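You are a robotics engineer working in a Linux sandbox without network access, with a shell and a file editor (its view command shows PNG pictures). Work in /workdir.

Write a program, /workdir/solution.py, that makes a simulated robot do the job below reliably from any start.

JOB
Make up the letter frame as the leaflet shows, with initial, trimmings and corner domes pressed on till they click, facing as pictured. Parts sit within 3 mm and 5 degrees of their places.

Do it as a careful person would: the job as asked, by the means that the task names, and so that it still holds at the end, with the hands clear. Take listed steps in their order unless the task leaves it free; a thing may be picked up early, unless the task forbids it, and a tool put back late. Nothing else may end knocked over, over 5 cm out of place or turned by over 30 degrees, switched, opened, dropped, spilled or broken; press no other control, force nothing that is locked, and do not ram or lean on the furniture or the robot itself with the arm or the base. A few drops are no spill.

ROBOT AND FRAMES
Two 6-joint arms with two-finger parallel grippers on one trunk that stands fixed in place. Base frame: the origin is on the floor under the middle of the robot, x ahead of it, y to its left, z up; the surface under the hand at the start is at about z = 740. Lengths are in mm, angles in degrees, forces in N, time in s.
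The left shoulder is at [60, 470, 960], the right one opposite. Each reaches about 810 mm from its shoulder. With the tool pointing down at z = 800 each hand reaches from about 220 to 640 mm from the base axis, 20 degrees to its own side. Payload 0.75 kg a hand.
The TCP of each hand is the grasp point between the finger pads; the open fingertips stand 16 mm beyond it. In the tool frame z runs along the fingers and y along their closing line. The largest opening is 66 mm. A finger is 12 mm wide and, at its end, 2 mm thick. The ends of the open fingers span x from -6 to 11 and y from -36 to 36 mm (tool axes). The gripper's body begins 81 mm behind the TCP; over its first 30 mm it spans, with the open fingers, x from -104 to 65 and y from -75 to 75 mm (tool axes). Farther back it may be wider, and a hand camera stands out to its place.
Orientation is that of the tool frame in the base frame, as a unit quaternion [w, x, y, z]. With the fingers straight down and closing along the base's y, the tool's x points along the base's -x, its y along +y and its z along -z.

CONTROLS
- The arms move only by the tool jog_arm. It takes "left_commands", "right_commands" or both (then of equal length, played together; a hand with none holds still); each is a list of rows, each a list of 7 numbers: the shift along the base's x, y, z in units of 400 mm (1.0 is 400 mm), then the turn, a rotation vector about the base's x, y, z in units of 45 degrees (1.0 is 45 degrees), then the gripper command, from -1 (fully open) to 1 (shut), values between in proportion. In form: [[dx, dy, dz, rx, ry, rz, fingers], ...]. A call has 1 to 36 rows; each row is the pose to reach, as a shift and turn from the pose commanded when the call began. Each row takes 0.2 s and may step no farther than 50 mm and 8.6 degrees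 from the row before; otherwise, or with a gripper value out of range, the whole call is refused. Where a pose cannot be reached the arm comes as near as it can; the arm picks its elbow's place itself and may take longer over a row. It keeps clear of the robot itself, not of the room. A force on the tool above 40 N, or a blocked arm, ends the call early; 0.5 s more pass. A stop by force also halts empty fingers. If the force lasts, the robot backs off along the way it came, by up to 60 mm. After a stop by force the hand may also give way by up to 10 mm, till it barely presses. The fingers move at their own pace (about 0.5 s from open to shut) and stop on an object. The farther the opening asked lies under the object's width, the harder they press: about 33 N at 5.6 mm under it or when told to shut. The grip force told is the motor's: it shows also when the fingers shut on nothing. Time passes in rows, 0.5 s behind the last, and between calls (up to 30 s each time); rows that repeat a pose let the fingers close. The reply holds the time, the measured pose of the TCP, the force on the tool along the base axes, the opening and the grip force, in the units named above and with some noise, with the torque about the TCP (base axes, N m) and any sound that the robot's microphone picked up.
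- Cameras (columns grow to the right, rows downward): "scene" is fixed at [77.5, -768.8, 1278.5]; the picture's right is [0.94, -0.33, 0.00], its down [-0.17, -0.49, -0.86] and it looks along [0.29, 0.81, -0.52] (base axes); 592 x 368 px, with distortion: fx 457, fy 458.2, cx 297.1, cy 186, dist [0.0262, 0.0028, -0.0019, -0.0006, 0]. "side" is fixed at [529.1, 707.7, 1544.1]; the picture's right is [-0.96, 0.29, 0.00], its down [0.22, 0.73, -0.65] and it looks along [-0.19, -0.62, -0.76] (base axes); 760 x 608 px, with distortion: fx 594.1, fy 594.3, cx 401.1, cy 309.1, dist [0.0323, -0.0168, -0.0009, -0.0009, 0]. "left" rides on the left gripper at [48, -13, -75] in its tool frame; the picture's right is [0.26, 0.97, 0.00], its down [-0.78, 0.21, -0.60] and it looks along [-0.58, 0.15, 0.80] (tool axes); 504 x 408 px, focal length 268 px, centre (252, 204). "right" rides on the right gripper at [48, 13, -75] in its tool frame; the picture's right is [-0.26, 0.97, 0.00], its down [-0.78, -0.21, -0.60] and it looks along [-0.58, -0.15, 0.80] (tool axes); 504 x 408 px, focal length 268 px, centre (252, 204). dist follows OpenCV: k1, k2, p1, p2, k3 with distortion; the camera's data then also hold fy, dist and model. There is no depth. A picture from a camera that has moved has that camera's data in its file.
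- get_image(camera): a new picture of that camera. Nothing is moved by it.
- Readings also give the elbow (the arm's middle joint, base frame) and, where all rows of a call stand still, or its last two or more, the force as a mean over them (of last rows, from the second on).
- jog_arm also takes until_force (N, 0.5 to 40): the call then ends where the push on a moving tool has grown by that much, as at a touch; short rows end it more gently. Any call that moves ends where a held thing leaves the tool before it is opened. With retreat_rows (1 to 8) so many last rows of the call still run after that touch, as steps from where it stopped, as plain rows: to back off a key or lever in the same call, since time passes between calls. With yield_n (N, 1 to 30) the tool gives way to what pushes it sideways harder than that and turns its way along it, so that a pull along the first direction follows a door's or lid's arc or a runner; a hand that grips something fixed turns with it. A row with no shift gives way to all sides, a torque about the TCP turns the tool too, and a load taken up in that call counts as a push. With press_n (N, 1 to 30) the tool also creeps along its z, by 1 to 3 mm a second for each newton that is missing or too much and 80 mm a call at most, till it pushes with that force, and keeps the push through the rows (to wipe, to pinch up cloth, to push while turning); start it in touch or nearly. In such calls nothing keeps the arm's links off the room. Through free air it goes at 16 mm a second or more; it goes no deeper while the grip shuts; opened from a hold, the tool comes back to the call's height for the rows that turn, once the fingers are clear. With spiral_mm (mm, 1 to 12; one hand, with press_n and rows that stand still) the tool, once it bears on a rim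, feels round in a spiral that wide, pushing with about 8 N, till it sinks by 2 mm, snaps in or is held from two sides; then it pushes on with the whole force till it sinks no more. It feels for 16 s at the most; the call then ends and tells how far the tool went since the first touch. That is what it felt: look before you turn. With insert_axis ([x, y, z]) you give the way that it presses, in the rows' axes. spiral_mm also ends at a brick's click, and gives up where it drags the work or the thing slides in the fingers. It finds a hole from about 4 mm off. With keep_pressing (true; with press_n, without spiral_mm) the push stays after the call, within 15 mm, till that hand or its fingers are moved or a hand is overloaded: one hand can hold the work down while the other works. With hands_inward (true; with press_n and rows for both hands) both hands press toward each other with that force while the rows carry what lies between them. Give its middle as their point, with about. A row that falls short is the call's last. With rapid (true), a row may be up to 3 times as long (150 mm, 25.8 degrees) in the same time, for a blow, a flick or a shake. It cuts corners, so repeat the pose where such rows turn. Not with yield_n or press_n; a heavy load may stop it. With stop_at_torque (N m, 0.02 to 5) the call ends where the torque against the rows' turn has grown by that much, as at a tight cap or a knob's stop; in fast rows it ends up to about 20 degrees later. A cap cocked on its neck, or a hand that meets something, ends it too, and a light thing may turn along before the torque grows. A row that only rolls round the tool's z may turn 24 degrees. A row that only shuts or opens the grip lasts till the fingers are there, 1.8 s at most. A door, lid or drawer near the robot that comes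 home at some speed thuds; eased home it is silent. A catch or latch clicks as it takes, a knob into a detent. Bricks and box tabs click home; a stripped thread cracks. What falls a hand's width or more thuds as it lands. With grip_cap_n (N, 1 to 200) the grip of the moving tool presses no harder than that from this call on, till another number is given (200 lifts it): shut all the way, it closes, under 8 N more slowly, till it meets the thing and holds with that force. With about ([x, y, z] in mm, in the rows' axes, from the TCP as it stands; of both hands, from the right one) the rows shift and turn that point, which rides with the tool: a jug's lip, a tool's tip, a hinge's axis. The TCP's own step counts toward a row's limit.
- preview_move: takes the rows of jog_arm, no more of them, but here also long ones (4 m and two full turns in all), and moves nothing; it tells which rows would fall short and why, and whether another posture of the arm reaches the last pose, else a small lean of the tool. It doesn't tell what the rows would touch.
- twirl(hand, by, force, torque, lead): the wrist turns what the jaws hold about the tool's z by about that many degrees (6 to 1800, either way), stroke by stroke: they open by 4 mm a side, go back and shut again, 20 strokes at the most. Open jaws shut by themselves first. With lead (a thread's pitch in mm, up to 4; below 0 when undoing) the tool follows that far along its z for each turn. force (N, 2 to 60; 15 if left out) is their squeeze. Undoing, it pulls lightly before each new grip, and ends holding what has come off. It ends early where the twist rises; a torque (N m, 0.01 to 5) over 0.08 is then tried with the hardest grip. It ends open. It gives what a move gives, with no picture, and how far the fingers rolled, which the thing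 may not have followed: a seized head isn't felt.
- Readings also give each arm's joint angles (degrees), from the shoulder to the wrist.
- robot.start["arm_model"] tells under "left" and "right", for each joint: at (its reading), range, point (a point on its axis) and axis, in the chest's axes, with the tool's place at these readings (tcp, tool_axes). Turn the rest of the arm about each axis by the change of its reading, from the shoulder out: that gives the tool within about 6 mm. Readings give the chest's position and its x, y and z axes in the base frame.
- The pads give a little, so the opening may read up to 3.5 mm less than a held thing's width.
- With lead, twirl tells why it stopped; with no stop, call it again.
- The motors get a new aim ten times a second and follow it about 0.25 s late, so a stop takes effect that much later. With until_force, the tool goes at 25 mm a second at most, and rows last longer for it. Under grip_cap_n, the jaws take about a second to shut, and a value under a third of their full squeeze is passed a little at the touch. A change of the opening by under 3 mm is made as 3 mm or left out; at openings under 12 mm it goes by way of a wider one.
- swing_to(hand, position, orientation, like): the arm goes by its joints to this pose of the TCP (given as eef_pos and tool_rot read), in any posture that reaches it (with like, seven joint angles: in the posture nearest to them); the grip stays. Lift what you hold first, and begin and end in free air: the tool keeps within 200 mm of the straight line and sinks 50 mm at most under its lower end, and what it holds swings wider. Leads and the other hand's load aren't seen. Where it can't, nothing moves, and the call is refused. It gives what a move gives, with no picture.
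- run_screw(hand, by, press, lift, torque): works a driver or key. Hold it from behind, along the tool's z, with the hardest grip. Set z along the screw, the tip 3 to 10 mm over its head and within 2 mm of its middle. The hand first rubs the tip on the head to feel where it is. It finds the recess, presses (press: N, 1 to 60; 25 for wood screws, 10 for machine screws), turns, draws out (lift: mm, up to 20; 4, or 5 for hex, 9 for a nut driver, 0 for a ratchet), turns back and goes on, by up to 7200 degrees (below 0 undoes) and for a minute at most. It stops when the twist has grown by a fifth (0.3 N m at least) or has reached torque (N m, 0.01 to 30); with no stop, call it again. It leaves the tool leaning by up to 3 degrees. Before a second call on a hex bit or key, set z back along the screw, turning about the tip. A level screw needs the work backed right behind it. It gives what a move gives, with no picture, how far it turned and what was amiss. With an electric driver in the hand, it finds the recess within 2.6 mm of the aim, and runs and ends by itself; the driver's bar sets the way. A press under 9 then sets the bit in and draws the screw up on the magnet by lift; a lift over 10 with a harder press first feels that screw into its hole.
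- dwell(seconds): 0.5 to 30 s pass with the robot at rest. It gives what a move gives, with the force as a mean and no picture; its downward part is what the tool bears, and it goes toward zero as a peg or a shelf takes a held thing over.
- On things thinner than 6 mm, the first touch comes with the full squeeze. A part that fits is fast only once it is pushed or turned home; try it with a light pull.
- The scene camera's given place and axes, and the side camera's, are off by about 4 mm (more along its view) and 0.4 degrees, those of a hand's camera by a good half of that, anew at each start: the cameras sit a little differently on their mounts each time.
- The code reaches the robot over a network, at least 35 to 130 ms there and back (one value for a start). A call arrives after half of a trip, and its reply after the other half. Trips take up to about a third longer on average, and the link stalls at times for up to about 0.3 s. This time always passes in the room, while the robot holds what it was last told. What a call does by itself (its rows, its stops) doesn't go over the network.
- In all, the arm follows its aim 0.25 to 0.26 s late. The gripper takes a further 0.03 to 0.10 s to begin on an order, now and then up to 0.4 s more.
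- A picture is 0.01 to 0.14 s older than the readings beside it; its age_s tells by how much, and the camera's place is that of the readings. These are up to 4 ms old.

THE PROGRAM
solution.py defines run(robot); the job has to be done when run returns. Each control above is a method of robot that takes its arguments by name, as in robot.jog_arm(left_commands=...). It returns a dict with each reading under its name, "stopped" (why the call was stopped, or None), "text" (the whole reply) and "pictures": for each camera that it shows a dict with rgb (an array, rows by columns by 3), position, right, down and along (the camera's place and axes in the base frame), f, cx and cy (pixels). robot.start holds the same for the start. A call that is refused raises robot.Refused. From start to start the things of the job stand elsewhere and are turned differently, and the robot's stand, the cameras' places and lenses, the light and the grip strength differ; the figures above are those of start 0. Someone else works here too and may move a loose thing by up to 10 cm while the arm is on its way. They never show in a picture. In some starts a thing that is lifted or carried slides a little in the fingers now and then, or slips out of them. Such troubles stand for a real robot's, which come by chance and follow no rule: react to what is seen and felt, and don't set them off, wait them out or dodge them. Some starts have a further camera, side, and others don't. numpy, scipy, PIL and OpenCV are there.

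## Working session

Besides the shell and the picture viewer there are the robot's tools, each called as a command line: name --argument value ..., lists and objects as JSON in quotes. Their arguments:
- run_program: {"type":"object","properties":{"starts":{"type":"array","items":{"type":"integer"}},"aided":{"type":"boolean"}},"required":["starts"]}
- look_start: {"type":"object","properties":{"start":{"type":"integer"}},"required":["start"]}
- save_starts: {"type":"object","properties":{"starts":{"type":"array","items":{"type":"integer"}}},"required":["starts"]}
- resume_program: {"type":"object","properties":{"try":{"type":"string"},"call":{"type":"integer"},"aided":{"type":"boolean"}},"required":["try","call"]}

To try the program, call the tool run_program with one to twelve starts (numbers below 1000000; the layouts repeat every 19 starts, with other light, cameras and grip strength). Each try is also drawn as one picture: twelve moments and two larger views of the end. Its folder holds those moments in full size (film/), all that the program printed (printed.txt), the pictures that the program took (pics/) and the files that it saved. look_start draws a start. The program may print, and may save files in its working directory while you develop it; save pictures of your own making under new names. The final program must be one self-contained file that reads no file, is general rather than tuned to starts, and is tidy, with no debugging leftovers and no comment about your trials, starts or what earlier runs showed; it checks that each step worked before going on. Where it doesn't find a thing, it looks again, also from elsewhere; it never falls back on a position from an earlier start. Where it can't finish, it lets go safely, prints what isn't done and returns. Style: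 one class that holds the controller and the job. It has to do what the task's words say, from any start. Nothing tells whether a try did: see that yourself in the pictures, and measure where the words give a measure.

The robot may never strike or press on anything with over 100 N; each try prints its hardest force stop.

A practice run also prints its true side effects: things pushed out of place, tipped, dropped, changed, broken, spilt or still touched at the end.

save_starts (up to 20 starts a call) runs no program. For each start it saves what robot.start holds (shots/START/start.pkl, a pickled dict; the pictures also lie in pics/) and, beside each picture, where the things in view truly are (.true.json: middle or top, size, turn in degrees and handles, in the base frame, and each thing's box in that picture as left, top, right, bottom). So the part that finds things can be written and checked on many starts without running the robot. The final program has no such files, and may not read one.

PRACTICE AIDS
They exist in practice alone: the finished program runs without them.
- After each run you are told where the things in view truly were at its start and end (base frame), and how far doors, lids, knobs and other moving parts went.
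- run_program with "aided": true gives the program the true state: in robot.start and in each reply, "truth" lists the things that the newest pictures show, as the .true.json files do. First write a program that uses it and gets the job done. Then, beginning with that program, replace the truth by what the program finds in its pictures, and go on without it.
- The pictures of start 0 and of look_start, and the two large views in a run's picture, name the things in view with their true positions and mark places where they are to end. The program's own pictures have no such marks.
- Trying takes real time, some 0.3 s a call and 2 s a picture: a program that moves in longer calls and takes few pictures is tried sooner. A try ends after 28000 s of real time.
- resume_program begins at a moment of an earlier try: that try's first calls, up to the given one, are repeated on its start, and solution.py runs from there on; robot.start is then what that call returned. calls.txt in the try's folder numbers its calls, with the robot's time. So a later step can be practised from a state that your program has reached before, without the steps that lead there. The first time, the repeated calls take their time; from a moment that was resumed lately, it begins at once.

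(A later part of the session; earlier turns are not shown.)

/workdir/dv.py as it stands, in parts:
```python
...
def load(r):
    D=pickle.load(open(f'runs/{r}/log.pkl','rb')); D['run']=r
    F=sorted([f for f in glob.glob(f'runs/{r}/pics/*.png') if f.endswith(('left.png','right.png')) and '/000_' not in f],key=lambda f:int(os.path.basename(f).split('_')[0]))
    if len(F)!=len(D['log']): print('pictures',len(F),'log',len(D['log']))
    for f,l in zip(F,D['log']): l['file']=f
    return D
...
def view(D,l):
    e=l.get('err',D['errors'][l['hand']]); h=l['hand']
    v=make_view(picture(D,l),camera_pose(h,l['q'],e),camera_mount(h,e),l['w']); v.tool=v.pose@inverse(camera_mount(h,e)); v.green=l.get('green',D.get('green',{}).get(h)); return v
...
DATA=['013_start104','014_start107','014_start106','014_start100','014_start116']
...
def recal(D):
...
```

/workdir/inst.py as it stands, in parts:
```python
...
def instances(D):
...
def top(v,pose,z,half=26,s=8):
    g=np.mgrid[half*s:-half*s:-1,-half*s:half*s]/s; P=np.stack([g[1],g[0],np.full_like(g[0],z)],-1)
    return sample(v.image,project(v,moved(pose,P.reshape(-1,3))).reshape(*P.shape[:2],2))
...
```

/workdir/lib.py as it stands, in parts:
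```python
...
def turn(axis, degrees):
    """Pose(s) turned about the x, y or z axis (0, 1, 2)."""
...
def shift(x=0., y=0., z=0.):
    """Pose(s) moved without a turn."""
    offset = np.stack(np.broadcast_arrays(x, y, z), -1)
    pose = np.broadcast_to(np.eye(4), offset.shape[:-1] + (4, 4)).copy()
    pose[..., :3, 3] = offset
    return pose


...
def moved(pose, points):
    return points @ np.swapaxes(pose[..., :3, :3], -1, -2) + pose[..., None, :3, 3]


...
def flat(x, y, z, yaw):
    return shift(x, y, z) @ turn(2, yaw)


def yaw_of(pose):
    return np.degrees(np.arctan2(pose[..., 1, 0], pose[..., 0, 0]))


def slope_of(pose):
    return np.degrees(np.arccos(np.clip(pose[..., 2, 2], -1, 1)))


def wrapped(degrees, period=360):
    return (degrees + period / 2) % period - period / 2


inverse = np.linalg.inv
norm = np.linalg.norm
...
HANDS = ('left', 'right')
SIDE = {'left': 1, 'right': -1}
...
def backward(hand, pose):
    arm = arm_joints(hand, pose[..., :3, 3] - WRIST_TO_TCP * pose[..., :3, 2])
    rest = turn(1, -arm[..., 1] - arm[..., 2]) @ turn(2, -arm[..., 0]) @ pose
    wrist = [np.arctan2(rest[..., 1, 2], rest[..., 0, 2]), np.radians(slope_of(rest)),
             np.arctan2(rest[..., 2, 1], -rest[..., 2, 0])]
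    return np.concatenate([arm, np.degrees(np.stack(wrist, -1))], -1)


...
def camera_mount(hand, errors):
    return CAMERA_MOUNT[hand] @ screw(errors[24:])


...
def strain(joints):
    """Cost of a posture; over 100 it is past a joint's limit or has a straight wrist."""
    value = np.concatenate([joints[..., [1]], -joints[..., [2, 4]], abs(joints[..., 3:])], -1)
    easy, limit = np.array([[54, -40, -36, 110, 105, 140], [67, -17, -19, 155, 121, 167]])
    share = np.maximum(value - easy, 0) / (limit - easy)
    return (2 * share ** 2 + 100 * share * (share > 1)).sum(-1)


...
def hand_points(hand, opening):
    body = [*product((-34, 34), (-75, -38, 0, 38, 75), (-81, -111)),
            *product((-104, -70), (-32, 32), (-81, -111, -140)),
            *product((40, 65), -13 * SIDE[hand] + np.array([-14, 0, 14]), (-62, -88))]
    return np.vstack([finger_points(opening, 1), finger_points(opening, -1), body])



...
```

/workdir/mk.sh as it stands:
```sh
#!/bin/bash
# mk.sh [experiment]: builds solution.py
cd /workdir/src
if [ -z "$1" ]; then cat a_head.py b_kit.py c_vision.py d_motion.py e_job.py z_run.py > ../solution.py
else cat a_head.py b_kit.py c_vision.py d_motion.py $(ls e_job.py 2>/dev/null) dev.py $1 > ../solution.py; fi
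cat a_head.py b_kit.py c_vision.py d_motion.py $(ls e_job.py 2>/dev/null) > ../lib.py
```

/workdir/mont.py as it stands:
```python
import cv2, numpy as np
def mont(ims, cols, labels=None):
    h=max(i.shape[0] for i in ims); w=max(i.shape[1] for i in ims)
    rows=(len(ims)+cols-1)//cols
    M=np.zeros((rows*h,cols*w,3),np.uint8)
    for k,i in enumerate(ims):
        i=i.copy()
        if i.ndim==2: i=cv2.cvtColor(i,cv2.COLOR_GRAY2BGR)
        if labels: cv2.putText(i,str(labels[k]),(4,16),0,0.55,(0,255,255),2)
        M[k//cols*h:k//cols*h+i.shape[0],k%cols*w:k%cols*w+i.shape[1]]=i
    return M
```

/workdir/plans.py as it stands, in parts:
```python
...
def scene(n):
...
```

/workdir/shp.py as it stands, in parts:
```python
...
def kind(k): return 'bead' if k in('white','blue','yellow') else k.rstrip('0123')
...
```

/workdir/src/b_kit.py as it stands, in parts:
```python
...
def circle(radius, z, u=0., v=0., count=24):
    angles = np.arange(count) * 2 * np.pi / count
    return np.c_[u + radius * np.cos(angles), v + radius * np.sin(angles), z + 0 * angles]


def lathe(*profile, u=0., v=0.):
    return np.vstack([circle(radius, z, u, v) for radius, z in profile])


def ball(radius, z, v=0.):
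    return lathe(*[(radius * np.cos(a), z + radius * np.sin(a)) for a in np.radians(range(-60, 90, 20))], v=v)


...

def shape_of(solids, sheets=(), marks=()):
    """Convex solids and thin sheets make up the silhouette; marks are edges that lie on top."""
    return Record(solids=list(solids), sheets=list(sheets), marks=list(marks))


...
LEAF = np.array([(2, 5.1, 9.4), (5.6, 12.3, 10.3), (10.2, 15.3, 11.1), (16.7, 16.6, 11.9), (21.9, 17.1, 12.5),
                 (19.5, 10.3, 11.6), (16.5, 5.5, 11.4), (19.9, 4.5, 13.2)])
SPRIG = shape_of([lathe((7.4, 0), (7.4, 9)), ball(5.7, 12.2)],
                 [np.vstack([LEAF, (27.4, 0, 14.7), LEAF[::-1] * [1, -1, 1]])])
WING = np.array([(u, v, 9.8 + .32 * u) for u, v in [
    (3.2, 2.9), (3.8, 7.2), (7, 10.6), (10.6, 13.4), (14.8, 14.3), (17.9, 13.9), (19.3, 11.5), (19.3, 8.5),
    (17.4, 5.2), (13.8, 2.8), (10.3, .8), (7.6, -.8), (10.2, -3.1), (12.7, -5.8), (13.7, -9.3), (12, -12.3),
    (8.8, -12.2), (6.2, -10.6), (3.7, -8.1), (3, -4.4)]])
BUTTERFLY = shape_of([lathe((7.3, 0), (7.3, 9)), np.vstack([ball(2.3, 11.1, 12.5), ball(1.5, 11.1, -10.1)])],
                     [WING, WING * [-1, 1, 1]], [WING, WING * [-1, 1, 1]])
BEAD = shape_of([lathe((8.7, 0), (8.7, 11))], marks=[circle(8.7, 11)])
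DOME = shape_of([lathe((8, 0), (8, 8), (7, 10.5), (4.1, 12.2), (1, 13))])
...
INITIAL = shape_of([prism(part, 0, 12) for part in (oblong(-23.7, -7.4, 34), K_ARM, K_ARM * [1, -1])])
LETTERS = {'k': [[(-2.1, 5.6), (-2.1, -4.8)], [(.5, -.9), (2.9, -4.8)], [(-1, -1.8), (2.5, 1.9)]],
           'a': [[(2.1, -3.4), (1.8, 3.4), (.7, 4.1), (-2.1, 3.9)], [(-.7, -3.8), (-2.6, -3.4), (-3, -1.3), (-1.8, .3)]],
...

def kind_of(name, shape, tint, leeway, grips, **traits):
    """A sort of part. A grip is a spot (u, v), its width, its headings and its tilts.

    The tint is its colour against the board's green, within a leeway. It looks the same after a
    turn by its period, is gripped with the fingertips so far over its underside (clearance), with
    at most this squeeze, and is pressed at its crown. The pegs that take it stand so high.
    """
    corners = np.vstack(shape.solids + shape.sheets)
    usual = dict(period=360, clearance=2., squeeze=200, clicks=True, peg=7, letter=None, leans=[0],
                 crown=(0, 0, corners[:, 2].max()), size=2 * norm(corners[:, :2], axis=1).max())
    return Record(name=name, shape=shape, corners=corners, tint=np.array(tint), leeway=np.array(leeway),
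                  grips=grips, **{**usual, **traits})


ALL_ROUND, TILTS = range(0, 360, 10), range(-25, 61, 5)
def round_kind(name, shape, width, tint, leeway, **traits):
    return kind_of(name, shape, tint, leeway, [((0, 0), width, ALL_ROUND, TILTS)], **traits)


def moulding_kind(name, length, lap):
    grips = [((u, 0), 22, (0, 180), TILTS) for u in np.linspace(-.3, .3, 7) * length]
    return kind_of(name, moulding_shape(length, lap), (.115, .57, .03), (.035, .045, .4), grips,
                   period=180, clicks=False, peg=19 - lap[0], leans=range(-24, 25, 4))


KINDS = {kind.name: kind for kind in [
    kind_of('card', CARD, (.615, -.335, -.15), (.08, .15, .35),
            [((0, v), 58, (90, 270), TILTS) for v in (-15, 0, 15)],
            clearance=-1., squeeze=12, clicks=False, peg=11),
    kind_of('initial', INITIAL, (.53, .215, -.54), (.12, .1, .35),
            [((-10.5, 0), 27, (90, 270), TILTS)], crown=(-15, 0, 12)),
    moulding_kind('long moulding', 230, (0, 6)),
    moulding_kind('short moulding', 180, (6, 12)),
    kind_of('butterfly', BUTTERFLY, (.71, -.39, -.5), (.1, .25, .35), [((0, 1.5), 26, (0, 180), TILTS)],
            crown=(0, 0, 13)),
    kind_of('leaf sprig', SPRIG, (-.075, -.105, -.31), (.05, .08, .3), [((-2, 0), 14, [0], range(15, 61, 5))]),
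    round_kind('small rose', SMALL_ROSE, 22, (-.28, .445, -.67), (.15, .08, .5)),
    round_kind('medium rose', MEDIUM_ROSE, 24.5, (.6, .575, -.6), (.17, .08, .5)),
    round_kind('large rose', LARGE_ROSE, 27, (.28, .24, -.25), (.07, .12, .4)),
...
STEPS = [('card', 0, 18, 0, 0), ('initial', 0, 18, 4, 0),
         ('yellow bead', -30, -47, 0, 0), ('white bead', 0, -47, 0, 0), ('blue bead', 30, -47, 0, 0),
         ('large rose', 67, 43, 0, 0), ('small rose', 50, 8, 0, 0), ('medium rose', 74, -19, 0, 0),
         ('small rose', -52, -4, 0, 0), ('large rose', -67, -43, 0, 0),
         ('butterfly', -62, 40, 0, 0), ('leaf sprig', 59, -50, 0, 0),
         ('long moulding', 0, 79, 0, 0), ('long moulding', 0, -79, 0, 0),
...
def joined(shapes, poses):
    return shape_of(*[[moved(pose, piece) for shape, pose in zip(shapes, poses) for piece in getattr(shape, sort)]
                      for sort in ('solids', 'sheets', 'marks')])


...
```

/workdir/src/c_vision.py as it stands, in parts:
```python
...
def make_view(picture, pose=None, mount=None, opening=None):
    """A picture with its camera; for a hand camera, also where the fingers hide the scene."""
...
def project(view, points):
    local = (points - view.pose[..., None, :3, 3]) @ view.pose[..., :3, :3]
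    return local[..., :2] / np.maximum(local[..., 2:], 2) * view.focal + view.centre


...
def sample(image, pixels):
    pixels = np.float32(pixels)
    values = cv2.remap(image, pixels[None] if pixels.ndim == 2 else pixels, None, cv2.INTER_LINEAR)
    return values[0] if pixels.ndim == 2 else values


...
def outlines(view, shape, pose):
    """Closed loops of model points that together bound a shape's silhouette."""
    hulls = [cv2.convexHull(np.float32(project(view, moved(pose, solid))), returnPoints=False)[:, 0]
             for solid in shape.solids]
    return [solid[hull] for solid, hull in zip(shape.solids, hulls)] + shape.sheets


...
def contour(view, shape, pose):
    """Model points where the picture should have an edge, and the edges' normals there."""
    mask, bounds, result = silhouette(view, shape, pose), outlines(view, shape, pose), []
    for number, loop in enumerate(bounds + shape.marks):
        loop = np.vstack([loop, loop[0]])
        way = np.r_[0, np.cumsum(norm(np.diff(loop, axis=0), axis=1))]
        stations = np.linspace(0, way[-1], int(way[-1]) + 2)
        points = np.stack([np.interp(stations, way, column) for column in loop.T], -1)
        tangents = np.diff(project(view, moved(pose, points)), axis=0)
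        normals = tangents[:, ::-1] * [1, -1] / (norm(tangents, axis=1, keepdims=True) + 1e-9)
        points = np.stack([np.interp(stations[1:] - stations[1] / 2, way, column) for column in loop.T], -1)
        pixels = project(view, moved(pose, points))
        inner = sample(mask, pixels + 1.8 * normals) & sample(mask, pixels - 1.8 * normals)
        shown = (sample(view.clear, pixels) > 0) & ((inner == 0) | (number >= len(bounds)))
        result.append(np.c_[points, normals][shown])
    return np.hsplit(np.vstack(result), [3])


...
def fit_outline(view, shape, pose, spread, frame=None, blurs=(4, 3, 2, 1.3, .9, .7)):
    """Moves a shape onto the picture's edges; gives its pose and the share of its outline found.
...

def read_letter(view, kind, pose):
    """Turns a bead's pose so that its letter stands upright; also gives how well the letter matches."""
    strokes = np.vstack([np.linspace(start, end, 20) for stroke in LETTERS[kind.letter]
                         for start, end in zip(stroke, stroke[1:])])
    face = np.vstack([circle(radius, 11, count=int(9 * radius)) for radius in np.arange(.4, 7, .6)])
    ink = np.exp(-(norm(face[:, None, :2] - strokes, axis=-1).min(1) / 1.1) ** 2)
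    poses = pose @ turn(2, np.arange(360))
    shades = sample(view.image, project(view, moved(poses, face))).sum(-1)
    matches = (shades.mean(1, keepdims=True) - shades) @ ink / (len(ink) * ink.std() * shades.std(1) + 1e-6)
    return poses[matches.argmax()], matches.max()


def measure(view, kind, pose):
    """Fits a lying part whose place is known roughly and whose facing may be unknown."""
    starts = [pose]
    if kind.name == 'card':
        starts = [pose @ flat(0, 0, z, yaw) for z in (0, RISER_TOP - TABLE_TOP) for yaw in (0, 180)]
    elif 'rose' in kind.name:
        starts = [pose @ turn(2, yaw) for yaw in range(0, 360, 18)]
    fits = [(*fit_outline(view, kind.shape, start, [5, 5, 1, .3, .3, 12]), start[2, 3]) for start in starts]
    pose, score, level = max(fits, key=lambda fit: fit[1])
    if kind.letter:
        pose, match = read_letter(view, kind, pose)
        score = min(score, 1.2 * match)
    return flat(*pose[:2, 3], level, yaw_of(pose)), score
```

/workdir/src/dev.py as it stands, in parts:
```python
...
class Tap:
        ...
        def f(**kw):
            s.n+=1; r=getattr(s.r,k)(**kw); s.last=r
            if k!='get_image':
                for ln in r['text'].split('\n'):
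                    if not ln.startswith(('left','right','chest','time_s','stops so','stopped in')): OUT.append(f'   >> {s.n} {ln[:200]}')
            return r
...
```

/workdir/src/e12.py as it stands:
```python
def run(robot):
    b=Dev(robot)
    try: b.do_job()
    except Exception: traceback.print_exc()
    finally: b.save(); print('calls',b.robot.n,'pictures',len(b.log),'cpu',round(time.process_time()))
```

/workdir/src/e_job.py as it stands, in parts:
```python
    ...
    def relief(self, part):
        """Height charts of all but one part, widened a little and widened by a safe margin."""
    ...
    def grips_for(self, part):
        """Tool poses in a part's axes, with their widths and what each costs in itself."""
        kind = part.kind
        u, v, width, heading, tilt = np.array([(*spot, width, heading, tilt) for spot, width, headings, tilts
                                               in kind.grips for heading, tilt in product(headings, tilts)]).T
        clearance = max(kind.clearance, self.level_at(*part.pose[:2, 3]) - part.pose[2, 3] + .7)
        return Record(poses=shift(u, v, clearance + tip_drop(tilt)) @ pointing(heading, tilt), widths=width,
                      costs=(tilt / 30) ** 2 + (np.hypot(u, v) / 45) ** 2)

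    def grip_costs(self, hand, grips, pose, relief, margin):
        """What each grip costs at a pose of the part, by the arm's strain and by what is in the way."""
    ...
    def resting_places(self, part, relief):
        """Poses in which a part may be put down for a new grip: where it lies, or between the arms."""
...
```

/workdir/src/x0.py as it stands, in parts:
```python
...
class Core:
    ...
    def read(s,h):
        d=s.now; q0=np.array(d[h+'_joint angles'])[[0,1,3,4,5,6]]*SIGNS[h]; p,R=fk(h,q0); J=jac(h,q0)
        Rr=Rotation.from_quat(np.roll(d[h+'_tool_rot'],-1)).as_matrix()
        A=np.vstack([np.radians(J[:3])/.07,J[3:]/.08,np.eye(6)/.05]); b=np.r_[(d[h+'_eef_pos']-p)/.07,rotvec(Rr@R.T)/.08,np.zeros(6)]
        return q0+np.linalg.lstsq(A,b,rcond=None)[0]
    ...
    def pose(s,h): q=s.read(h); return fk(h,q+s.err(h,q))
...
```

```bash
cd /workdir; cat > t35.py <<'E'
from dv import *
for r,h in [('013_start104','left'),('014_start116','right'),('019_start21','right'),('019_start19','right'),('014_start107','left')]:
    D=load(r)
    L=[l for l in D['log'] if l['hand']==h and l['tag'] in('cal','calibrate') and l['w']>65]
    mt=Record(pose=camera_mount(h,D['errors'][h]),focal=267.5,centre=np.array([251.5,203.5]))
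    im=np.median([cv2.imread(l['file'])[...,1] for l in L],0).astype(np.float32)
    for sd in (1,-1):
        a,b=project(mt,np.array([[8.2+.255*d,sd*33,16.5-d] for d in (6,12)])); t=(b-a)/norm(b-a); n=t[::-1]*[1,-1]
        P=np.linspace(a,b,20)[:,None]+np.arange(-7,7.1,1)[:,None]*n; print(r,h,sample(im,P).mean(0).round().astype(int))
E
python3 t35.py; grep -n "2\.2" t1*.py t2*.py shp.py | head
```

```text
013_start104 left [ 25  25  25  25  24  26  33  42  56  89 119 130 131 132 132]
013_start104 left [124 125 119  99  70  50  42  38  33  31  31  31  32  33  36]
014_start116 right [ 68  58  51  47  44  44  44  46  48  55  74 109 140 155 158]
014_start116 right [155 155 155 155 150 130  92  59  43  33  27  26  27  27  26]
019_start21 right [ 35  33  33  32  32  32  36  43  50  70 104 128 136 136 135]
019_start21 right [140 139 138 139 139 139 123  83  51  39  30  25  24  24  24]
019_start19 right [ 36  36  36  36  36  36  36  34  43  45  40  59 107 143 143]
019_start19 right [150 150 152 156  98  41  50  40  23  25  25  25  25  25  25]
014_start107 left [ 27  26  27  27  27  25  30  43  45  70 138 159 156 156 157]
014_start107 left [150 116  75  51  48  49  43  38  39  40  40  40  40  41  44]
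t18.py:11:    F=np.array([np.ones_like(Q)]+feat(Q,L,G,S)); sg=np.r_[np.repeat([3]+sig,6),2.2,2.2,5,.3,.3,.3]; k=len(F)*6
t21.py:15:            for g in(1,2.2):
shp.py:12:def dome(p): return S([lathe((p[0],0),(p[1],5),(p[2],8),(p[3],10.5),(p[4],12.2),(1,p[5]))])
shp.py:17:W0=np.array([(2.6,3.5),(4.4,7.2),(7.4,10.6),(11,13.2),(14.8,14.6),(17.8,14.2),(19.4,12),(19.2,9),(17.2,5.8),(14,3),(10.5,1),(7.6,-.4),(10.2,-2.6),(12.2,-5.6),(12.6,-8.8),(11.3,-11.2),(8.8,-11.8),(6,-10.4),(3.8,-7.6),(2.5,-4)])
```

```bash
cd /workdir; python3 - <<'E'
p='src/b_kit.py'; s=open(p).read()
a=s.index('SPRIG = shape_of'); b=s.index('BEAD = ')
s=s[:a]+'''SPRIG = shape_of([lathe((7.4, 0), (7.4, 9)), ball(5.7, 12.2)],
                 [np.vstack([LEAF, (27.4, 0, 14.7), LEAF[::-1] * [1, -1, 1]])], tops=[ball(5.7, 12.2)])
WING, *PEARLS = [np.c_[loop, 9.8 + .32 * np.array(loop)[:, 0]] for loop in [
    [(3, 5.3), (5.3, 10.1), (9.7, 12.8), (13.7, 14.3), (17.3, 14.2), (19.3, 12.2), (19.3, 9.4), (17.6, 5.8), (13.7, 2.8),
     (8.4, -.4), (11.6, -3.8), (14.1, -7.4), (13.9, -10.6), (11.5, -12.2), (8, -11.4), (4.3, -9), (3.1, -6.1)],
    *[circle(1.1, 0, u, v)[:, :2] for u, v in ((12.4, 11.1), (15.8, 11.6), (16.3, 8), (10.9, -9))]]]
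BUTTERFLY = shape_of([lathe((7.3, 0), (7.3, 9)), np.vstack([ball(2.3, 11.1, 12.5), ball(1.5, 11.1, -10.1)])],
                     [WING, WING * [-1, 1, 1]], [loop * [side, 1, 1] for loop in [WING] + PEARLS for side in (1, -1)])
'''+s[b:]
s=s.replace('''def shape_of(solids, sheets=(), marks=()):
    """Convex solids and thin sheets make up the silhouette; marks are edges that lie on top."""
    return Record(solids=list(solids), sheets=list(sheets), marks=list(marks))''','''def shape_of(solids, sheets=(), marks=(), tops=()):
    """Convex solids and thin sheets make up the silhouette; marks (loops) and tops (solids) lie on it."""
    return Record(solids=list(solids), sheets=list(sheets), marks=list(marks), tops=list(tops))''')
s=s.replace("for sort in ('solids', 'sheets', 'marks')])","for sort in ('solids', 'sheets', 'marks', 'tops')])")
open(p,'w').write(s)
p='src/c_vision.py'; s=open(p).read()
s=s.replace("enumerate(bounds + shape.marks):","enumerate(bounds + shape.marks + outlines(view, shape_of(shape.tops), pose)):")
open(p,'w').write(s)
E
./mk.sh e12.py; cat > t36.py <<'E'
from inst import *
B=[]
for r in DATA[:4]:
    D=load(r); recal(D); I=instances(D)
    for l in D['log']:
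      if l['tag'] not in('cal','survey'):
        v=None
        for c,a in (('white',300),('blue',30),('yellow',40)):
            tray=I['dome0']; p=flat(*I[c][:3,3],yaw_of(tray)+a); v=v or view(D,l); px=project(v,moved(p,circle(9,8)))
            d=norm(v.pose[:3,3]-p[:3,3])
            if d<175 and (sample(v.clear,px)>0).all() and v.pose[2,3]-744>.7*d:
                q,s=max([fit_outline(v,BEAD,shift(x,y)@p,[4,4,1,.3,.3,.01]) for x in(-3,3) for y in(-3,3)],key=lambda f:f[1])
                if s>.6: B.append((c,r,l['n'],d,v,q))
D=load('018_start19'); recal(D)
for l in D['log']:
    if l['n'] in (228,232,246,272,275,290,387,390,411,306,309,323):
        c=l['name'].split()[0]; v=view(D,l); p=[p for n,p,d in l['parts'] if n==l['name']][0]; p=flat(*p[:3,3],-97+dict(white=300,blue=30,yellow=40)[c])
        q,s=max([fit_outline(v,BEAD,shift(x,y)@p,[4,4,1,.3,.3,.01]) for x in(-2,2) for y in(-2,2)],key=lambda f:f[1]); B.append((c,'018',l['n'],norm(v.pose[:3,3]-p[:3,3]),v,q))
pickle.dump(B,open('beads.pkl','wb')); ims=[];lab=[]
for c in ('yellow','white','blue'):
    S=sorted([b for b in B if b[0]==c],key=lambda b:b[3]); print(c,len(S))
    for b in S[:7]:
        im=np.uint8(255*(top(b[4],b[5],11,half=10,s=9)[...,::-1]/255)**.7).copy(); cv2.circle(im,(90,90),78,(0,0,255),1); ims.append(im); d=b[4].pose[:3,3]-b[5][:3,3]; lab.append(f'{b[1][-3:]} {b[2]} {b[3]:.0f} {np.degrees(np.arccos(d[2]/norm(d))):.0f}')
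cv2.imwrite('v/a.png',mont(ims,7,lab))
E
python3 t36.py
```

```text
yellow 3
white 6
blue 3
```

View /workdir/v/a.png

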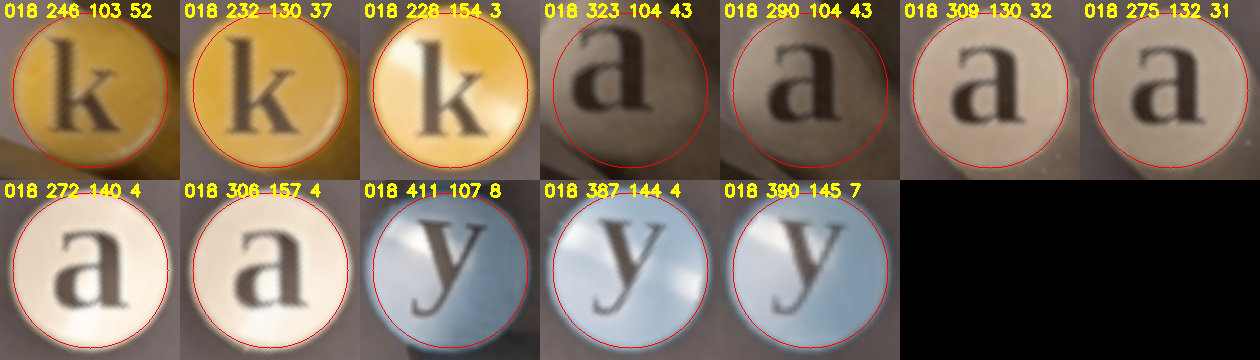

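```bash
cd /workdir; cat > t37.py <<'E'
from inst import *
B=pickle.load(open('beads.pkl','rb'))
def ink(v,pose,z=11.8,half=9,s=8):
    g=np.mgrid[half*s:-half*s-1:-1,-half*s:half*s+1]/s; P=np.stack([g[1],g[0],np.full_like(g[0],z)],-1)
    im=np.log(sample(v.image,project(v,moved(pose,P.reshape(-1,3))).reshape(*P.shape[:2],2)).sum(-1)+10).astype(np.float32)
    return cv2.morphologyEx(im,cv2.MORPH_BLACKHAT,cv2.getStructuringElement(cv2.MORPH_ELLIPSE,(3*s+1,)*2))
rows=[]
for c,ref in (('yellow',[228]),('white',[272,306]),('blue',[411,387,390])):
    S=[b for b in B if b[0]==c]; T=np.mean([ink(b[4],b[5]) for b in S if b[2] in ref],0); A=[]
    for b in S:
        I=ink(b[4],b[5],half=12); m=cv2.matchTemplate(I,T[20:-20,20:-20].astype(np.float32),cv2.TM_CCOEFF_NORMED); y,x=np.unravel_index(m.argmax(),m.shape); d=np.array([x-44,44-y])/8
        ray=(inverse(b[5])@b[4].pose)[:3,3]; print(c,b[2],d,'ray',ray[:2]/ray[2],m.max().round(2)); I=ink(b[4],b[5]@shift(*d)); A.append(I/np.percentile(I[24:-24,24:-24],95))
    T=cv2.blur(np.mean(A,0),(3,3))[72-48:72+49:4,72-40:72+41:4]; rows.append([''.join(' .+#'[int(np.clip(x*3.3+.1,0,3))] for x in r) for r in T])
for r in zip(*rows): print('|'.join(r))
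E
python3 t37.py
```

```text
yellow 228 [0. 0.] ray [-0.02  0.05] 1.0
yellow 232 [-0.38  0.  ] ray [ 0.68 -0.36] 0.99
yellow 246 [ 0.38 -0.25] ray [ 1.12 -0.64] 0.98
white 272 [0. 0.] ray [-0.04 -0.05] 1.0
white 275 [0. 0.] ray [ 0.37 -0.49] 0.99
white 290 [0. 0.] ray [ 0.6 -0.7] 0.98
white 306 [0. 0.] ray [-0.04 -0.05] 1.0
white 309 [0. 0.] ray [ 0.41 -0.48] 0.98
white 323 [-1.38  1.5 ] ray [ 0.61 -0.69] 0.91
blue 387 [0. 0.] ray [-0.05  0.04] 0.99
blue 390 [0. 0.] ray [-0.09  0.09] 0.99
blue 411 [0. 0.] ray [-0.1  0.1] 0.98
                     |                     |                     
                     |                     |    .....            
    .+++             |                     |    .###+.    .++.   
    .##+             |                     |     +##+      ++.   
    .##+             |     ......+++.      |     .##+      +.    
    .##+             |    ...    .+#++     |      ###.    .+     
    .##+             |    ..      +###.    |      +##+    +.     
    .##+             |            .###.    |      +##+   .+      
    .##+             |            .###.    |      .###.  +.      
    .##+     .+..    |            .###.    |      .###. .+       
    .##+     .+.     |            .###.    |       +##+ ..       
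    .##+     ..      |      ......+###.    |       .###++        
    .##+    ..       |    .+++.   .###.    |       .+###.        
    .##+   ..        |   .##+.    .###.    |        +##+         
    .##+  .++        |   +##+     .###.    |        .##.         
    .##+..+##.       |  .###+     .###+    |         #+          
    .###+..##+.      |  .###+     .###+    |         +.          
    .##+.  .##+      |  .###+     .###+    |        ..           
    .+#+    +##.     |   +###.    .###+    |        +.           
    .##+    .##+     |   .+##+.....+##+.   |  .    ..            
    .##+     +##+    |    ..++..   .....   |  +.  ..             
    .+#+.    +##+.   |                     |  .+++.              
     ....    .....   |                     |                     
                     |                     |                     
                     |                     |                     
```

```bash
cd /workdir; cat src/e10.py | cut -c1-300; grep -h -A1 "probe" runs/01[567]*/printed.txt | cut -c1-170 | head -60
```

```text
def run(robot):
    b=Dev(robot)
    try:
        b.tag='cal'; b.prepare(); b.report()
        rng=np.random.default_rng(int(abs(b.board[0,3]*1000)))
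        T={}
        def add():
            for t in b.truth or []: T[(t['name'],round(t['centre'][0]/10),round(t['centre'][1]/10))]=t
        b.truth=robot.start['truth']; add(); cx,cy=b.board[:2,3]
        for h,x,y in(('left',-110,330),('left',-20,330),('left',-170,120),('left',-200,-40),('right',-210,-60),('right',-150,-290),('right',-50,-290)):
            b.tag='survey'; b.travel(h,shift(max(cx+x,260),cy+y,900)@pointing(-15*SIDE[h],0)); b.look(h); add()
            if (h,y)==('left',-40): b.park(h)
        D=[t for t in T.values() if t['name']=='corner dome']; yaw=D[0]['yaw']; c=np.mean([t['centre'] for t in D],0)
        tray=flat(c[0],c[1],744,yaw)@inverse(flat(332.5,-254,744,-97)); print(len(D),c,yaw)
        b.right_limit=min(t['centre'][1] for t in T.values())-60
        P=dict(large0=(411,-234),large1=(284,-277),small0=(358,-169),small1=(456,-356),medium=(337,-342),medium2=(337,-342),sprig=(480,-188),sprig2=(480,-188),fly=(462,-298),fly2=(462,-298),white=(417,-177),blue=(291,-219),yellow=(343,-284))
        for name,p in P.items():
            p=moved(tray,np.array([[*p,744.]]))[0]; k=0; a0=rng.uniform(0,360)
            n=2 if name in('white','blue','yellow') else 4
            for i in range(n):
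                for tr in range(40):
                    hd=wrapped(a0+360/n*i+rng.normal()*(10+3*tr)); t=rng.choice([0,0,10,20,30,40]); back=rng.uniform(-12,5)
                    pose=shift(*p)@shift(z=30+tip_drop(t))@turn(2,hd)@shift(x=back-t*.3)@pointing(0,t); W=moved(pose,hand_points('right',66))
                    if strain(backward('right',pose))<3 and b.past_leaflet(W).max()<25 and (W[:,2]>b.floor_for_travel(W)-22).all(): break
                else: continue
                b.tag=name; b.travel('right',pose,66); b.look('right')
        b.park('right')
    except Exception: traceback.print_exc()
    finally: b.save()
```

```bash
cd /workdir; grep -l probe runs/*/printed.txt; grep -h "probe" -A1 runs/01[012]*/printed.txt | sed 's/ e \[.*\] w / w /' | cut -c1-150 | head -70
```

```text
runs/012_start0/printed.txt
120 probe leaf sprig -47 20 -2 d [2.12 0.81 0.3 ] w 13.7 tilt 19.9
truth [486.0, -191.0, 753.0] -49.0 0 [744.0, 762.0]
130 probe leaf sprig -47 0 0 d [-0.57  0.05 -0.27] w 13.7 tilt 0.3
truth [487.0, -196.0, 753.0] -48.0 14 [739.0, 766.0]
139 probe leaf sprig 133 15 0 d [1.21 0.86 0.01] w 13.6 tilt 14.8
truth [488.0, -194.0, 753.0] -47.0 5 [742.0, 763.0]
150 probe butterfly 53 10 0 d [1.43 0.21 1.03] w 25.0 tilt 10.0

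162 probe butterfly -37 10 0 d [0.35 0.2  0.38] w 37.6 tilt 9.8
```

```bash
cd /workdir; python3 - <<'E'
import subprocess
art=subprocess.run(['python3','t37.py'],capture_output=True,text=True).stdout.split('\n')[12:37]
assert len(art)==25 and all(len(r)==65 for r in art)
art=['|'+r+'|' for r in art[1:-1]]
p='src/b_kit.py'; s=open(p).read()
a=s.index('LETTERS = '); b=s.index('def kind_of')
s=s[:a]+'LETTER_PRINTS = """\n'+'\n'.join(art)+'''"""    # in cells of 0.5 mm
LETTERS = {letter: np.float32([[' .+#'.index(cell) for cell in row.split('|')[column]]
                               for row in LETTER_PRINTS.splitlines()[1:]]) for column, letter in enumerate('kay', 1)}


'''+s[b:]
s=s.replace("BEAD = shape_of([lathe((8.7, 0), (8.7, 11))], marks=[circle(8.7, 11)])","BEAD_TOP = 11.8\nBEAD = shape_of([lathe((8.7, 0), (8.8, 10.3), (7.6, BEAD_TOP))])")
s=s.replace('''A grip is a spot (u, v), its width, its headings and its tilts.''','''A grip is a spot (u, v), its width, its headings, its tilts and a toll.''')
s=s.replace("squeeze=200,","squeeze=22,")
s=s.replace("[((0, 0), width, ALL_ROUND, TILTS)]","[((0, 0), width, ALL_ROUND, TILTS, 0)]")
s=s.replace("(0, 180), TILTS) for u in np.linspace(-.3, .3, 7) * length]","(0, 180), TILTS, 0) for u in np.linspace(-.3, .3, 7) * length]")
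s=s.replace("58, (90, 270), TILTS) for v in (-15, 0, 15)]","58, (90, 270), TILTS, 0) for v in (-15, 0, 15)]")
s=s.replace("27, (90, 270), TILTS)]","26, (90, 270), TILTS, 0)]")
s=s.replace("[((0, 1.5), 26, (0, 180), TILTS)],\n            crown","\n            [((0, 1.5), 26, (0, 180), TILTS, 0), ((0, 1.5), 38.5, (90, 270), TILTS, 2)], crown")
s=s.replace("(.05, .08, .3), [((-2, 0), 14, [0], range(15, 61, 5))]),","(.05, .08, .3),\n            [((-2, 0), 14, [0], range(15, 61, 5), 0), ((-2.9, -.8), 14, [15], range(30, 61, 5), 4),\n             ((-2.9, .8), 14, [-15], range(30, 61, 5), 4)]),")
s=s.replace("(.1, .25, .35), \n","(.1, .25, .35),\n")
open(p,'w').write(s)
p='src/c_vision.py'; s=open(p).read()
a=s.index('def read_letter'); b=s.index('def measure')
s=s[:a]+'''def read_letter(view, kind, pose):
    """Shifts and turns a bead's pose so that it lies under its letter; also gives how well that matches."""
    rows, columns = np.mgrid[-44:45, -44:45] / 4
    face = np.stack([columns, -rows, np.full_like(rows, BEAD_TOP)], -1)
    shades = np.log(sample(view.image, project(view, moved(pose, face))).sum(-1) + 10)
    ink = cv2.morphologyEx(shades, cv2.MORPH_BLACKHAT, cv2.getStructuringElement(cv2.MORPH_ELLIPSE, (13, 13)))
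    best = (-1, 0, 0, 0)
    for yaw in range(360):
        warp = cv2.getRotationMatrix2D((10, 11), yaw, 2) + [[0, 0, 16], [0, 0, 15]]
        template = cv2.warpAffine(LETTERS[kind.letter], warp, (53, 53))
        _, match, _, (column, row) = cv2.minMaxLoc(cv2.matchTemplate(ink, template, cv2.TM_CCOEFF_NORMED))
        best = max(best, (match, (column - 18) / 4, (18 - row) / 4, yaw))
    match, u, v, yaw = best
    return pose @ flat(u, v, 0, yaw), match


'''+s[b:]
s=s.replace("score = min(score, 1.2 * match)","score = min(score, 2 * match - 1)")
open(p,'w').write(s)
p='src/e_job.py'; s=open(p).read()
s=s.replace('''        u, v, width, heading, tilt = np.array([(*spot, width, heading, tilt) for spot, width, headings, tilts
                                               in kind.grips for heading, tilt in product(headings, tilts)]).T''','''        u, v, width, heading, tilt, toll = np.array(
            [(*spot, width, heading, tilt, toll) for spot, width, headings, tilts, toll in kind.grips
             for heading, tilt in product(headings, tilts)]).T''')
s=s.replace("costs=(tilt / 30) ** 2 + (np.hypot(u, v) / 45) ** 2)","costs=toll + (tilt / np.where(tilt > 0, 30, 20)) ** 2 + (np.hypot(u, v) / 45) ** 2)")
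open(p,'w').write(s)
E
./mk.sh e12.py; cat > t38.py <<'E'
from inst import *
B=pickle.load(open('beads.pkl','rb'))
for c,r,n,d,v,q in B:
    t=time.time(); o=f'{c} {n}'
    for k in ('yellow','white','blue'):
        p,m=read_letter(v,KINDS[k+' bead'],q@turn(2,33.3)); o+=f' | {m:.2f}'+(f' {(p-q)[:2,3]} {wrapped(yaw_of(p)-yaw_of(q)):.1f}' if k==c else '')
    p2,s=fit_outline(v,BEAD,q,[3,3,.5,.1,.1,.01]); print(o,f' outline {s:.2f}',(p2-q)[:3,3],f'{time.time()-t:.2f}')
E
python3 t38.py; cat > why.py <<'E'
from plans import *
def why(n,idx):
    b=scene(n)
    for i,(name,*pl) in enumerate(STEPS):
        place=flat(*pl); part=min([p for p in b.parts if p.kind.name==name and not p.done],key=lambda p:norm((p.pose-b.board@place)[:2,3]))
        if name=='card': b.riser=part.pose
        if i in idx:
            rel=b.relief(part); g=b.grips_for(part); print(n,name,part.pose[:3,3],yaw_of(part.pose))
            for tag,pose,mg in (('take',part.pose,14),('set',b.board@place@shift(z=1.5),6)):
                for h in HANDS:
                    c=b.grip_costs(h,g,pose,rel,mg); T=pose@g.poses; J=backward(h,T); st=np.maximum(strain(J),strain(backward(h,shift(z=35)@T))); k=c.argmin(); k2=st.argmin()
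                    print('  ',tag,h,f'{c.min():.0f} feasible {(c<100).sum()} tilt {180-slope_of(g.poses[k]):.0f}',J[k].round(),f'| strain only {st.min():.0f} n {(st<100).sum()} tilt {180-slope_of(g.poses[k2]):.0f}',J[k2].round())
            print('   rests',len(list(b.resting_places(part,rel))))
        part.done=True; part.pose=b.board@place
if __name__=='__main__':
    why(6,[0]); why(11,[0,1,10,11]); why(18,[5,17]); why(16,[10,11])
E
python3 why.py
```

```text
yellow 228 | 0.98 [0. 0.] -0.7 | 0.59 | 0.70  outline 0.77 [-0.03 -0.07 -0.12] 0.55
yellow 232 | 0.98 [-0.13  0.33] -0.7 | 0.59 | 0.71  outline 0.83 [ 0.06 -0.56  0.71] 0.55
yellow 246 | 0.98 [ 0.13 -0.33] -0.7 | 0.57 | 0.70  outline 0.90 [ 0.04  0.07 -0.16] 0.55
white 272 | 0.58 | 0.98 [0. 0.] 0.3 | 0.73  outline 0.93 [-0.02 -0.04 -0.02] 0.55
white 275 | 0.60 | 0.99 [0. 0.] 0.3 | 0.76  outline 0.75 [-0.35  0.18  0.85] 0.55
white 290 | 0.57 | 0.98 [0. 0.] 0.3 | 0.73  outline 0.81 [-0.28  0.18  0.43] 0.55
white 306 | 0.59 | 0.98 [0. 0.] 0.3 | 0.75  outline 0.93 [-0.03 -0.04  0.04] 0.56
white 309 | 0.60 | 0.98 [0. 0.] 1.3 | 0.75  outline 0.76 [-0.25  0.11  0.64] 0.56
white 323 | 0.63 | 0.92 [ 1.8 -0.9] -2.7 | 0.71  outline 0.59 [ 0.08 -0.15 -0.05] 0.56
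blue 387 | 0.72 | 0.75 | 0.98 [0. 0.] 0.3  outline 0.72 [-0.    0.01 -0.18] 0.55
blue 390 | 0.70 | 0.75 | 0.98 [0. 0.] -0.7  outline 0.77 [-0.07 -0.17 -0.28] 0.56
blue 411 | 0.65 | 0.69 | 0.97 [0. 0.] 0.3  outline 0.77 [ 0.06 -0.06 -0.07] 0.58
6 card [240. 144. 750.] 9.0
   take left 102 feasible 0 tilt 25 [-66.  43.  88.   7.  74.  12.] | strain only 0 n 48 tilt 25 [-66.  43.  88.   7.  74.  12.]
   take right 102 feasible 0 tilt 30 [ 68.  53.  67.  26.  36. -48.] | strain only 0 n 36 tilt 30 [ 68.  53.  67.  26.  36. -48.]
   set left 0 feasible 54 tilt 10 [-50.  53.  64.   9.  58. -54.] | strain only 0 n 62 tilt 10 [-50.  53.  64.   9.  58. -54.]
   set right 2 feasible 3 tilt 45 [ 66.  66.  47. -50.  57.  91.] | strain only 2 n 3 tilt 45 [ 66.  66.  47. -50.  57.  91.]
   rests 22
11 card [430.  58. 750.] 6.000000000000001
   take left 0 feasible 64 tilt 25 [ -43.   45.   82.  -28.   36. -118.] | strain only 0 n 70 tilt 25 [ -43.   45.   82.  -28.   36. -118.]
   take right 0 feasible 23 tilt 45 [ 43.  57.  67.  58.  41. -93.] | strain only 0 n 30 tilt 45 [ 43.  57.  67.  58.  41. -93.]
   set left 140 feasible 0 tilt 55 [-51.  72.  42.  63.  46. -90.] | strain only 140 n 0 tilt 55 [-51.  72.  42.  63.  46. -90.]
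   set right 321 feasible 0 tilt 0 [  43.   78.   11.    0.   90. -137.] | strain only 321 n 0 tilt 0 [  43.   78.   11.    0.   90. -137.]
   rests 46
11 initial [420. -83. 740.] -45.0
   take left 326 feasible 0 tilt 0 [-57.  79.  11.  -0.  90.  78.] | strain only 326 n 0 tilt 0 [-57.  79.  11.  -0.  90.  78.]
   take right 0 feasible 9 tilt 0 [48. 51. 68. -0. 61.  3.] | strain only 0 n 9 tilt 0 [48. 51. 68. -0. 61.  3.]
   set left 136 feasible 0 tilt 55 [-50.  71.  41.  62.  45. -87.] | strain only 136 n 0 tilt 55 [-50.  71.  41.  62.  45. -87.]
   set right 317 feasible 0 tilt 5 [43. 78. 11. -3. 87. 43.] | strain only 317 n 0 tilt 5 [43. 78. 11. -3. 87. 43.]
   rests 84
11 butterfly [ 663.23 -327.14  744.  ] -121.50000000000003
   take left 323 feasible 0 tilt 0 [ -53.   79.   11.    0.   90. -111.] | strain only 323 n 0 tilt 0 [ -53.   79.   11.    0.   90. -111.]
   take right 0 feasible 18 tilt 40 [ 23.  56.  67. -50.  44.  88.] | strain only 0 n 26 tilt 40 [ 23.  56.  67. -50.  44.  88.]
   set left 104 feasible 0 tilt 55 [-44.  66.  54.  70.  38. -94.] | strain only 2 n 4 tilt 55 [-44.  66.  54.  70.  38. -94.]
   set right 320 feasible 0 tilt 0 [  44.   78.   11.    0.   90. -136.] | strain only 320 n 0 tilt 0 [  44.   78.   11.    0.   90. -136.]
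   rests 45
11 leaf sprig [ 657.16 -212.14  744.  ] -36.849999999999994
   take left 326 feasible 0 tilt 15 [-50.  79.  11.   3.  75. -13.] | strain only 326 n 0 tilt 15 [-50.  79.  11.   3.  75. -13.]
   take right 1 feasible 5 tilt 40 [ 33.  62.  54. -45.  48.  81.] | strain only 1 n 7 tilt 45 [ 34.  62.  57. -54.  47.  90.]
   set left 2 feasible 2 tilt 50 [-39.  65.  53. -58.  32.  78.] | strain only 1 n 4 tilt 50 [-39.  65.  53. -58.  32.  78.]
   set right 323 feasible 0 tilt 15 [ 45.  78.  11. -11. 101. 134.] | strain only 323 n 0 tilt 15 [ 45.  78.  11. -11. 101. 134.]
   rests 93
18 large rose [ 535.34 -224.26  744.  ] -86.85
   take left 323 feasible 0 tilt 0 [ -55.   79.   11.    0.   90. -139.] | strain only 323 n 0 tilt 0 [ -55.   79.   11.    0.   90. -139.]
   take right 0 feasible 406 tilt 25 [18. 47. 78. 31. 52. 85.] | strain only 0 n 450 tilt 25 [18. 47. 78. 31. 52. 85.]
   set left 125 feasible 0 tilt 50 [-41.  70.  42.  25.  20. -31.] | strain only 125 n 0 tilt 50 [-41.  70.  42.  25.  20. -31.]
   set right 153 feasible 0 tilt 50 [40. 73. 35.  1. 22. -1.] | strain only 153 n 0 tilt 50 [40. 73. 35.  1. 22. -1.]
   rests 72
18 corner dome [ 475.49 -227.53  744.  ] -87.0
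   take left 323 feasible 0 tilt 0 [-59.  79.  11.  -0.  90. 138.] | strain only 323 n 0 tilt 0 [-59.  79.  11.  -0.  90. 138.]
   take right 0 feasible 467 tilt 25 [20. 39. 96. 36. 43. 80.] | strain only 0 n 515 tilt 25 [20. 39. 96. 36. 43. 80.]
   set left 312 feasible 0 tilt 5 [-39.  77.  11.  -0.  86.   1.] | strain only 312 n 0 tilt 5 [-39.  77.  11.  -0.  86.   1.]
   set right 152 feasible 0 tilt 60 [ 41.  73.  39. -62.  20.  71.] | strain only 152 n 0 tilt 60 [ 41.  73.  39. -62.  20.  71.]
   rests 6
16 butterfly [ 597.79 -376.    744.  ] -114.50000000000001
   take left 323 feasible 0 tilt 0 [ -57.   79.   11.    0.   90. -123.] | strain only 323 n 0 tilt 0 [ -57.   79.   11.    0.   90. -123.]
   take right 0 feasible 43 tilt 25 [ 1. 47. 80. 32. 47. 95.] | strain only 0 n 50 tilt 25 [ 1. 47. 80. 32. 47. 95.]
   set left 103 feasible 0 tilt 50 [-50.  64.  54.  60.  43. -90.] | strain only 1 n 5 tilt 50 [-50.  64.  54.  60.  43. -90.]
   set right 319 feasible 0 tilt 0 [  45.   78.   11.    0.   91. -135.] | strain only 319 n 0 tilt 0 [  45.   78.   11.    0.   91. -135.]
   rests 25
16 leaf sprig [ 577.76 -262.6   744.  ] -29.850000000000012
   take left 326 feasible 0 tilt 15 [-56.  79.  11.   7.  76. -27.] | strain only 326 n 0 tilt 15 [-56.  79.  11.   7.  76. -27.]
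   take right 0 feasible 18 tilt 15 [ 26.  50.  71. -16.  52.  65.] | strain only 0 n 24 tilt 15 [ 26.  50.  71. -16.  52.  65.]
   set left 1 feasible 3 tilt 45 [-46.  63.  54. -44.  29.  61.] | strain only 1 n 5 tilt 45 [-46.  63.  54. -44.  29.  61.]
   set right 322 feasible 0 tilt 15 [ 46.  78.  11. -11. 101. 135.] | strain only 322 n 0 tilt 15 [ 46.  78.  11. -11. 101. 135.]
   rests 70
```

```bash
cd /workdir; ls shots/3/pics shots/5/pics | head -30; cat > t39.py <<'E'
from dv import *
import json
ims=[]
for n,cam,h in [(0,'side','left'),(0,'scene','right'),(3,'scene','right'),(5,'scene','right'),(7,'scene','right'),(9,'scene','right')]:
    S=pickle.load(open(f'shots/{n}/start.pkl','rb'))
    if cam not in S['pictures']: continue
    v=make_view(S['pictures'][cam]); T=shift(*S[h+'_eef_pos']); T[:3,:3]=Rotation.from_quat(np.roll(S[h+'_tool_rot'],-1)).as_matrix()
    c=project(v,moved(T,np.array([[0,0,-60.]])))[0]; z=2.2; M=np.array([[z,0,215-z*c[0]],[0,z,215-z*c[1]]]); im=np.uint8(cv2.warpAffine(255*(S['pictures'][cam]['rgb'][...,::-1]/255)**.55,M,(430,430),flags=cv2.INTER_CUBIC).clip(0,255))
    for q in project(v,moved(T,hand_points(h,66)[-44:]))@M[:,:2].T+M[:,2]: cv2.circle(im,tuple(np.int32(q)),1,(0,0,255),-1)
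    for q in project(v,moved(T,np.array([[48,-13*SIDE[h],-75.],[3,33,16],[3,-33,16]])))@M[:,:2].T+M[:,2]: cv2.circle(im,tuple(np.int32(q)),2,(0,255,255),-1)
    ims.append(im)
cv2.imwrite('v/a.png',mont(ims,3,['']*len(ims)))
E
python3 t39.py
```

```text
shots/3/pics:
000_left.json
000_left.png
000_left.true.json
000_right.json
000_right.png
000_right.true.json
000_scene.json
000_scene.png
000_scene.true.json
000_side.json
000_side.png
000_side.true.json

shots/5/pics:
000_left.json
000_left.png
000_left.true.json
000_right.json
000_right.png
000_right.true.json
000_scene.json
000_scene.png
000_scene.true.json
000_side.json
000_side.png
000_side.true.json
```

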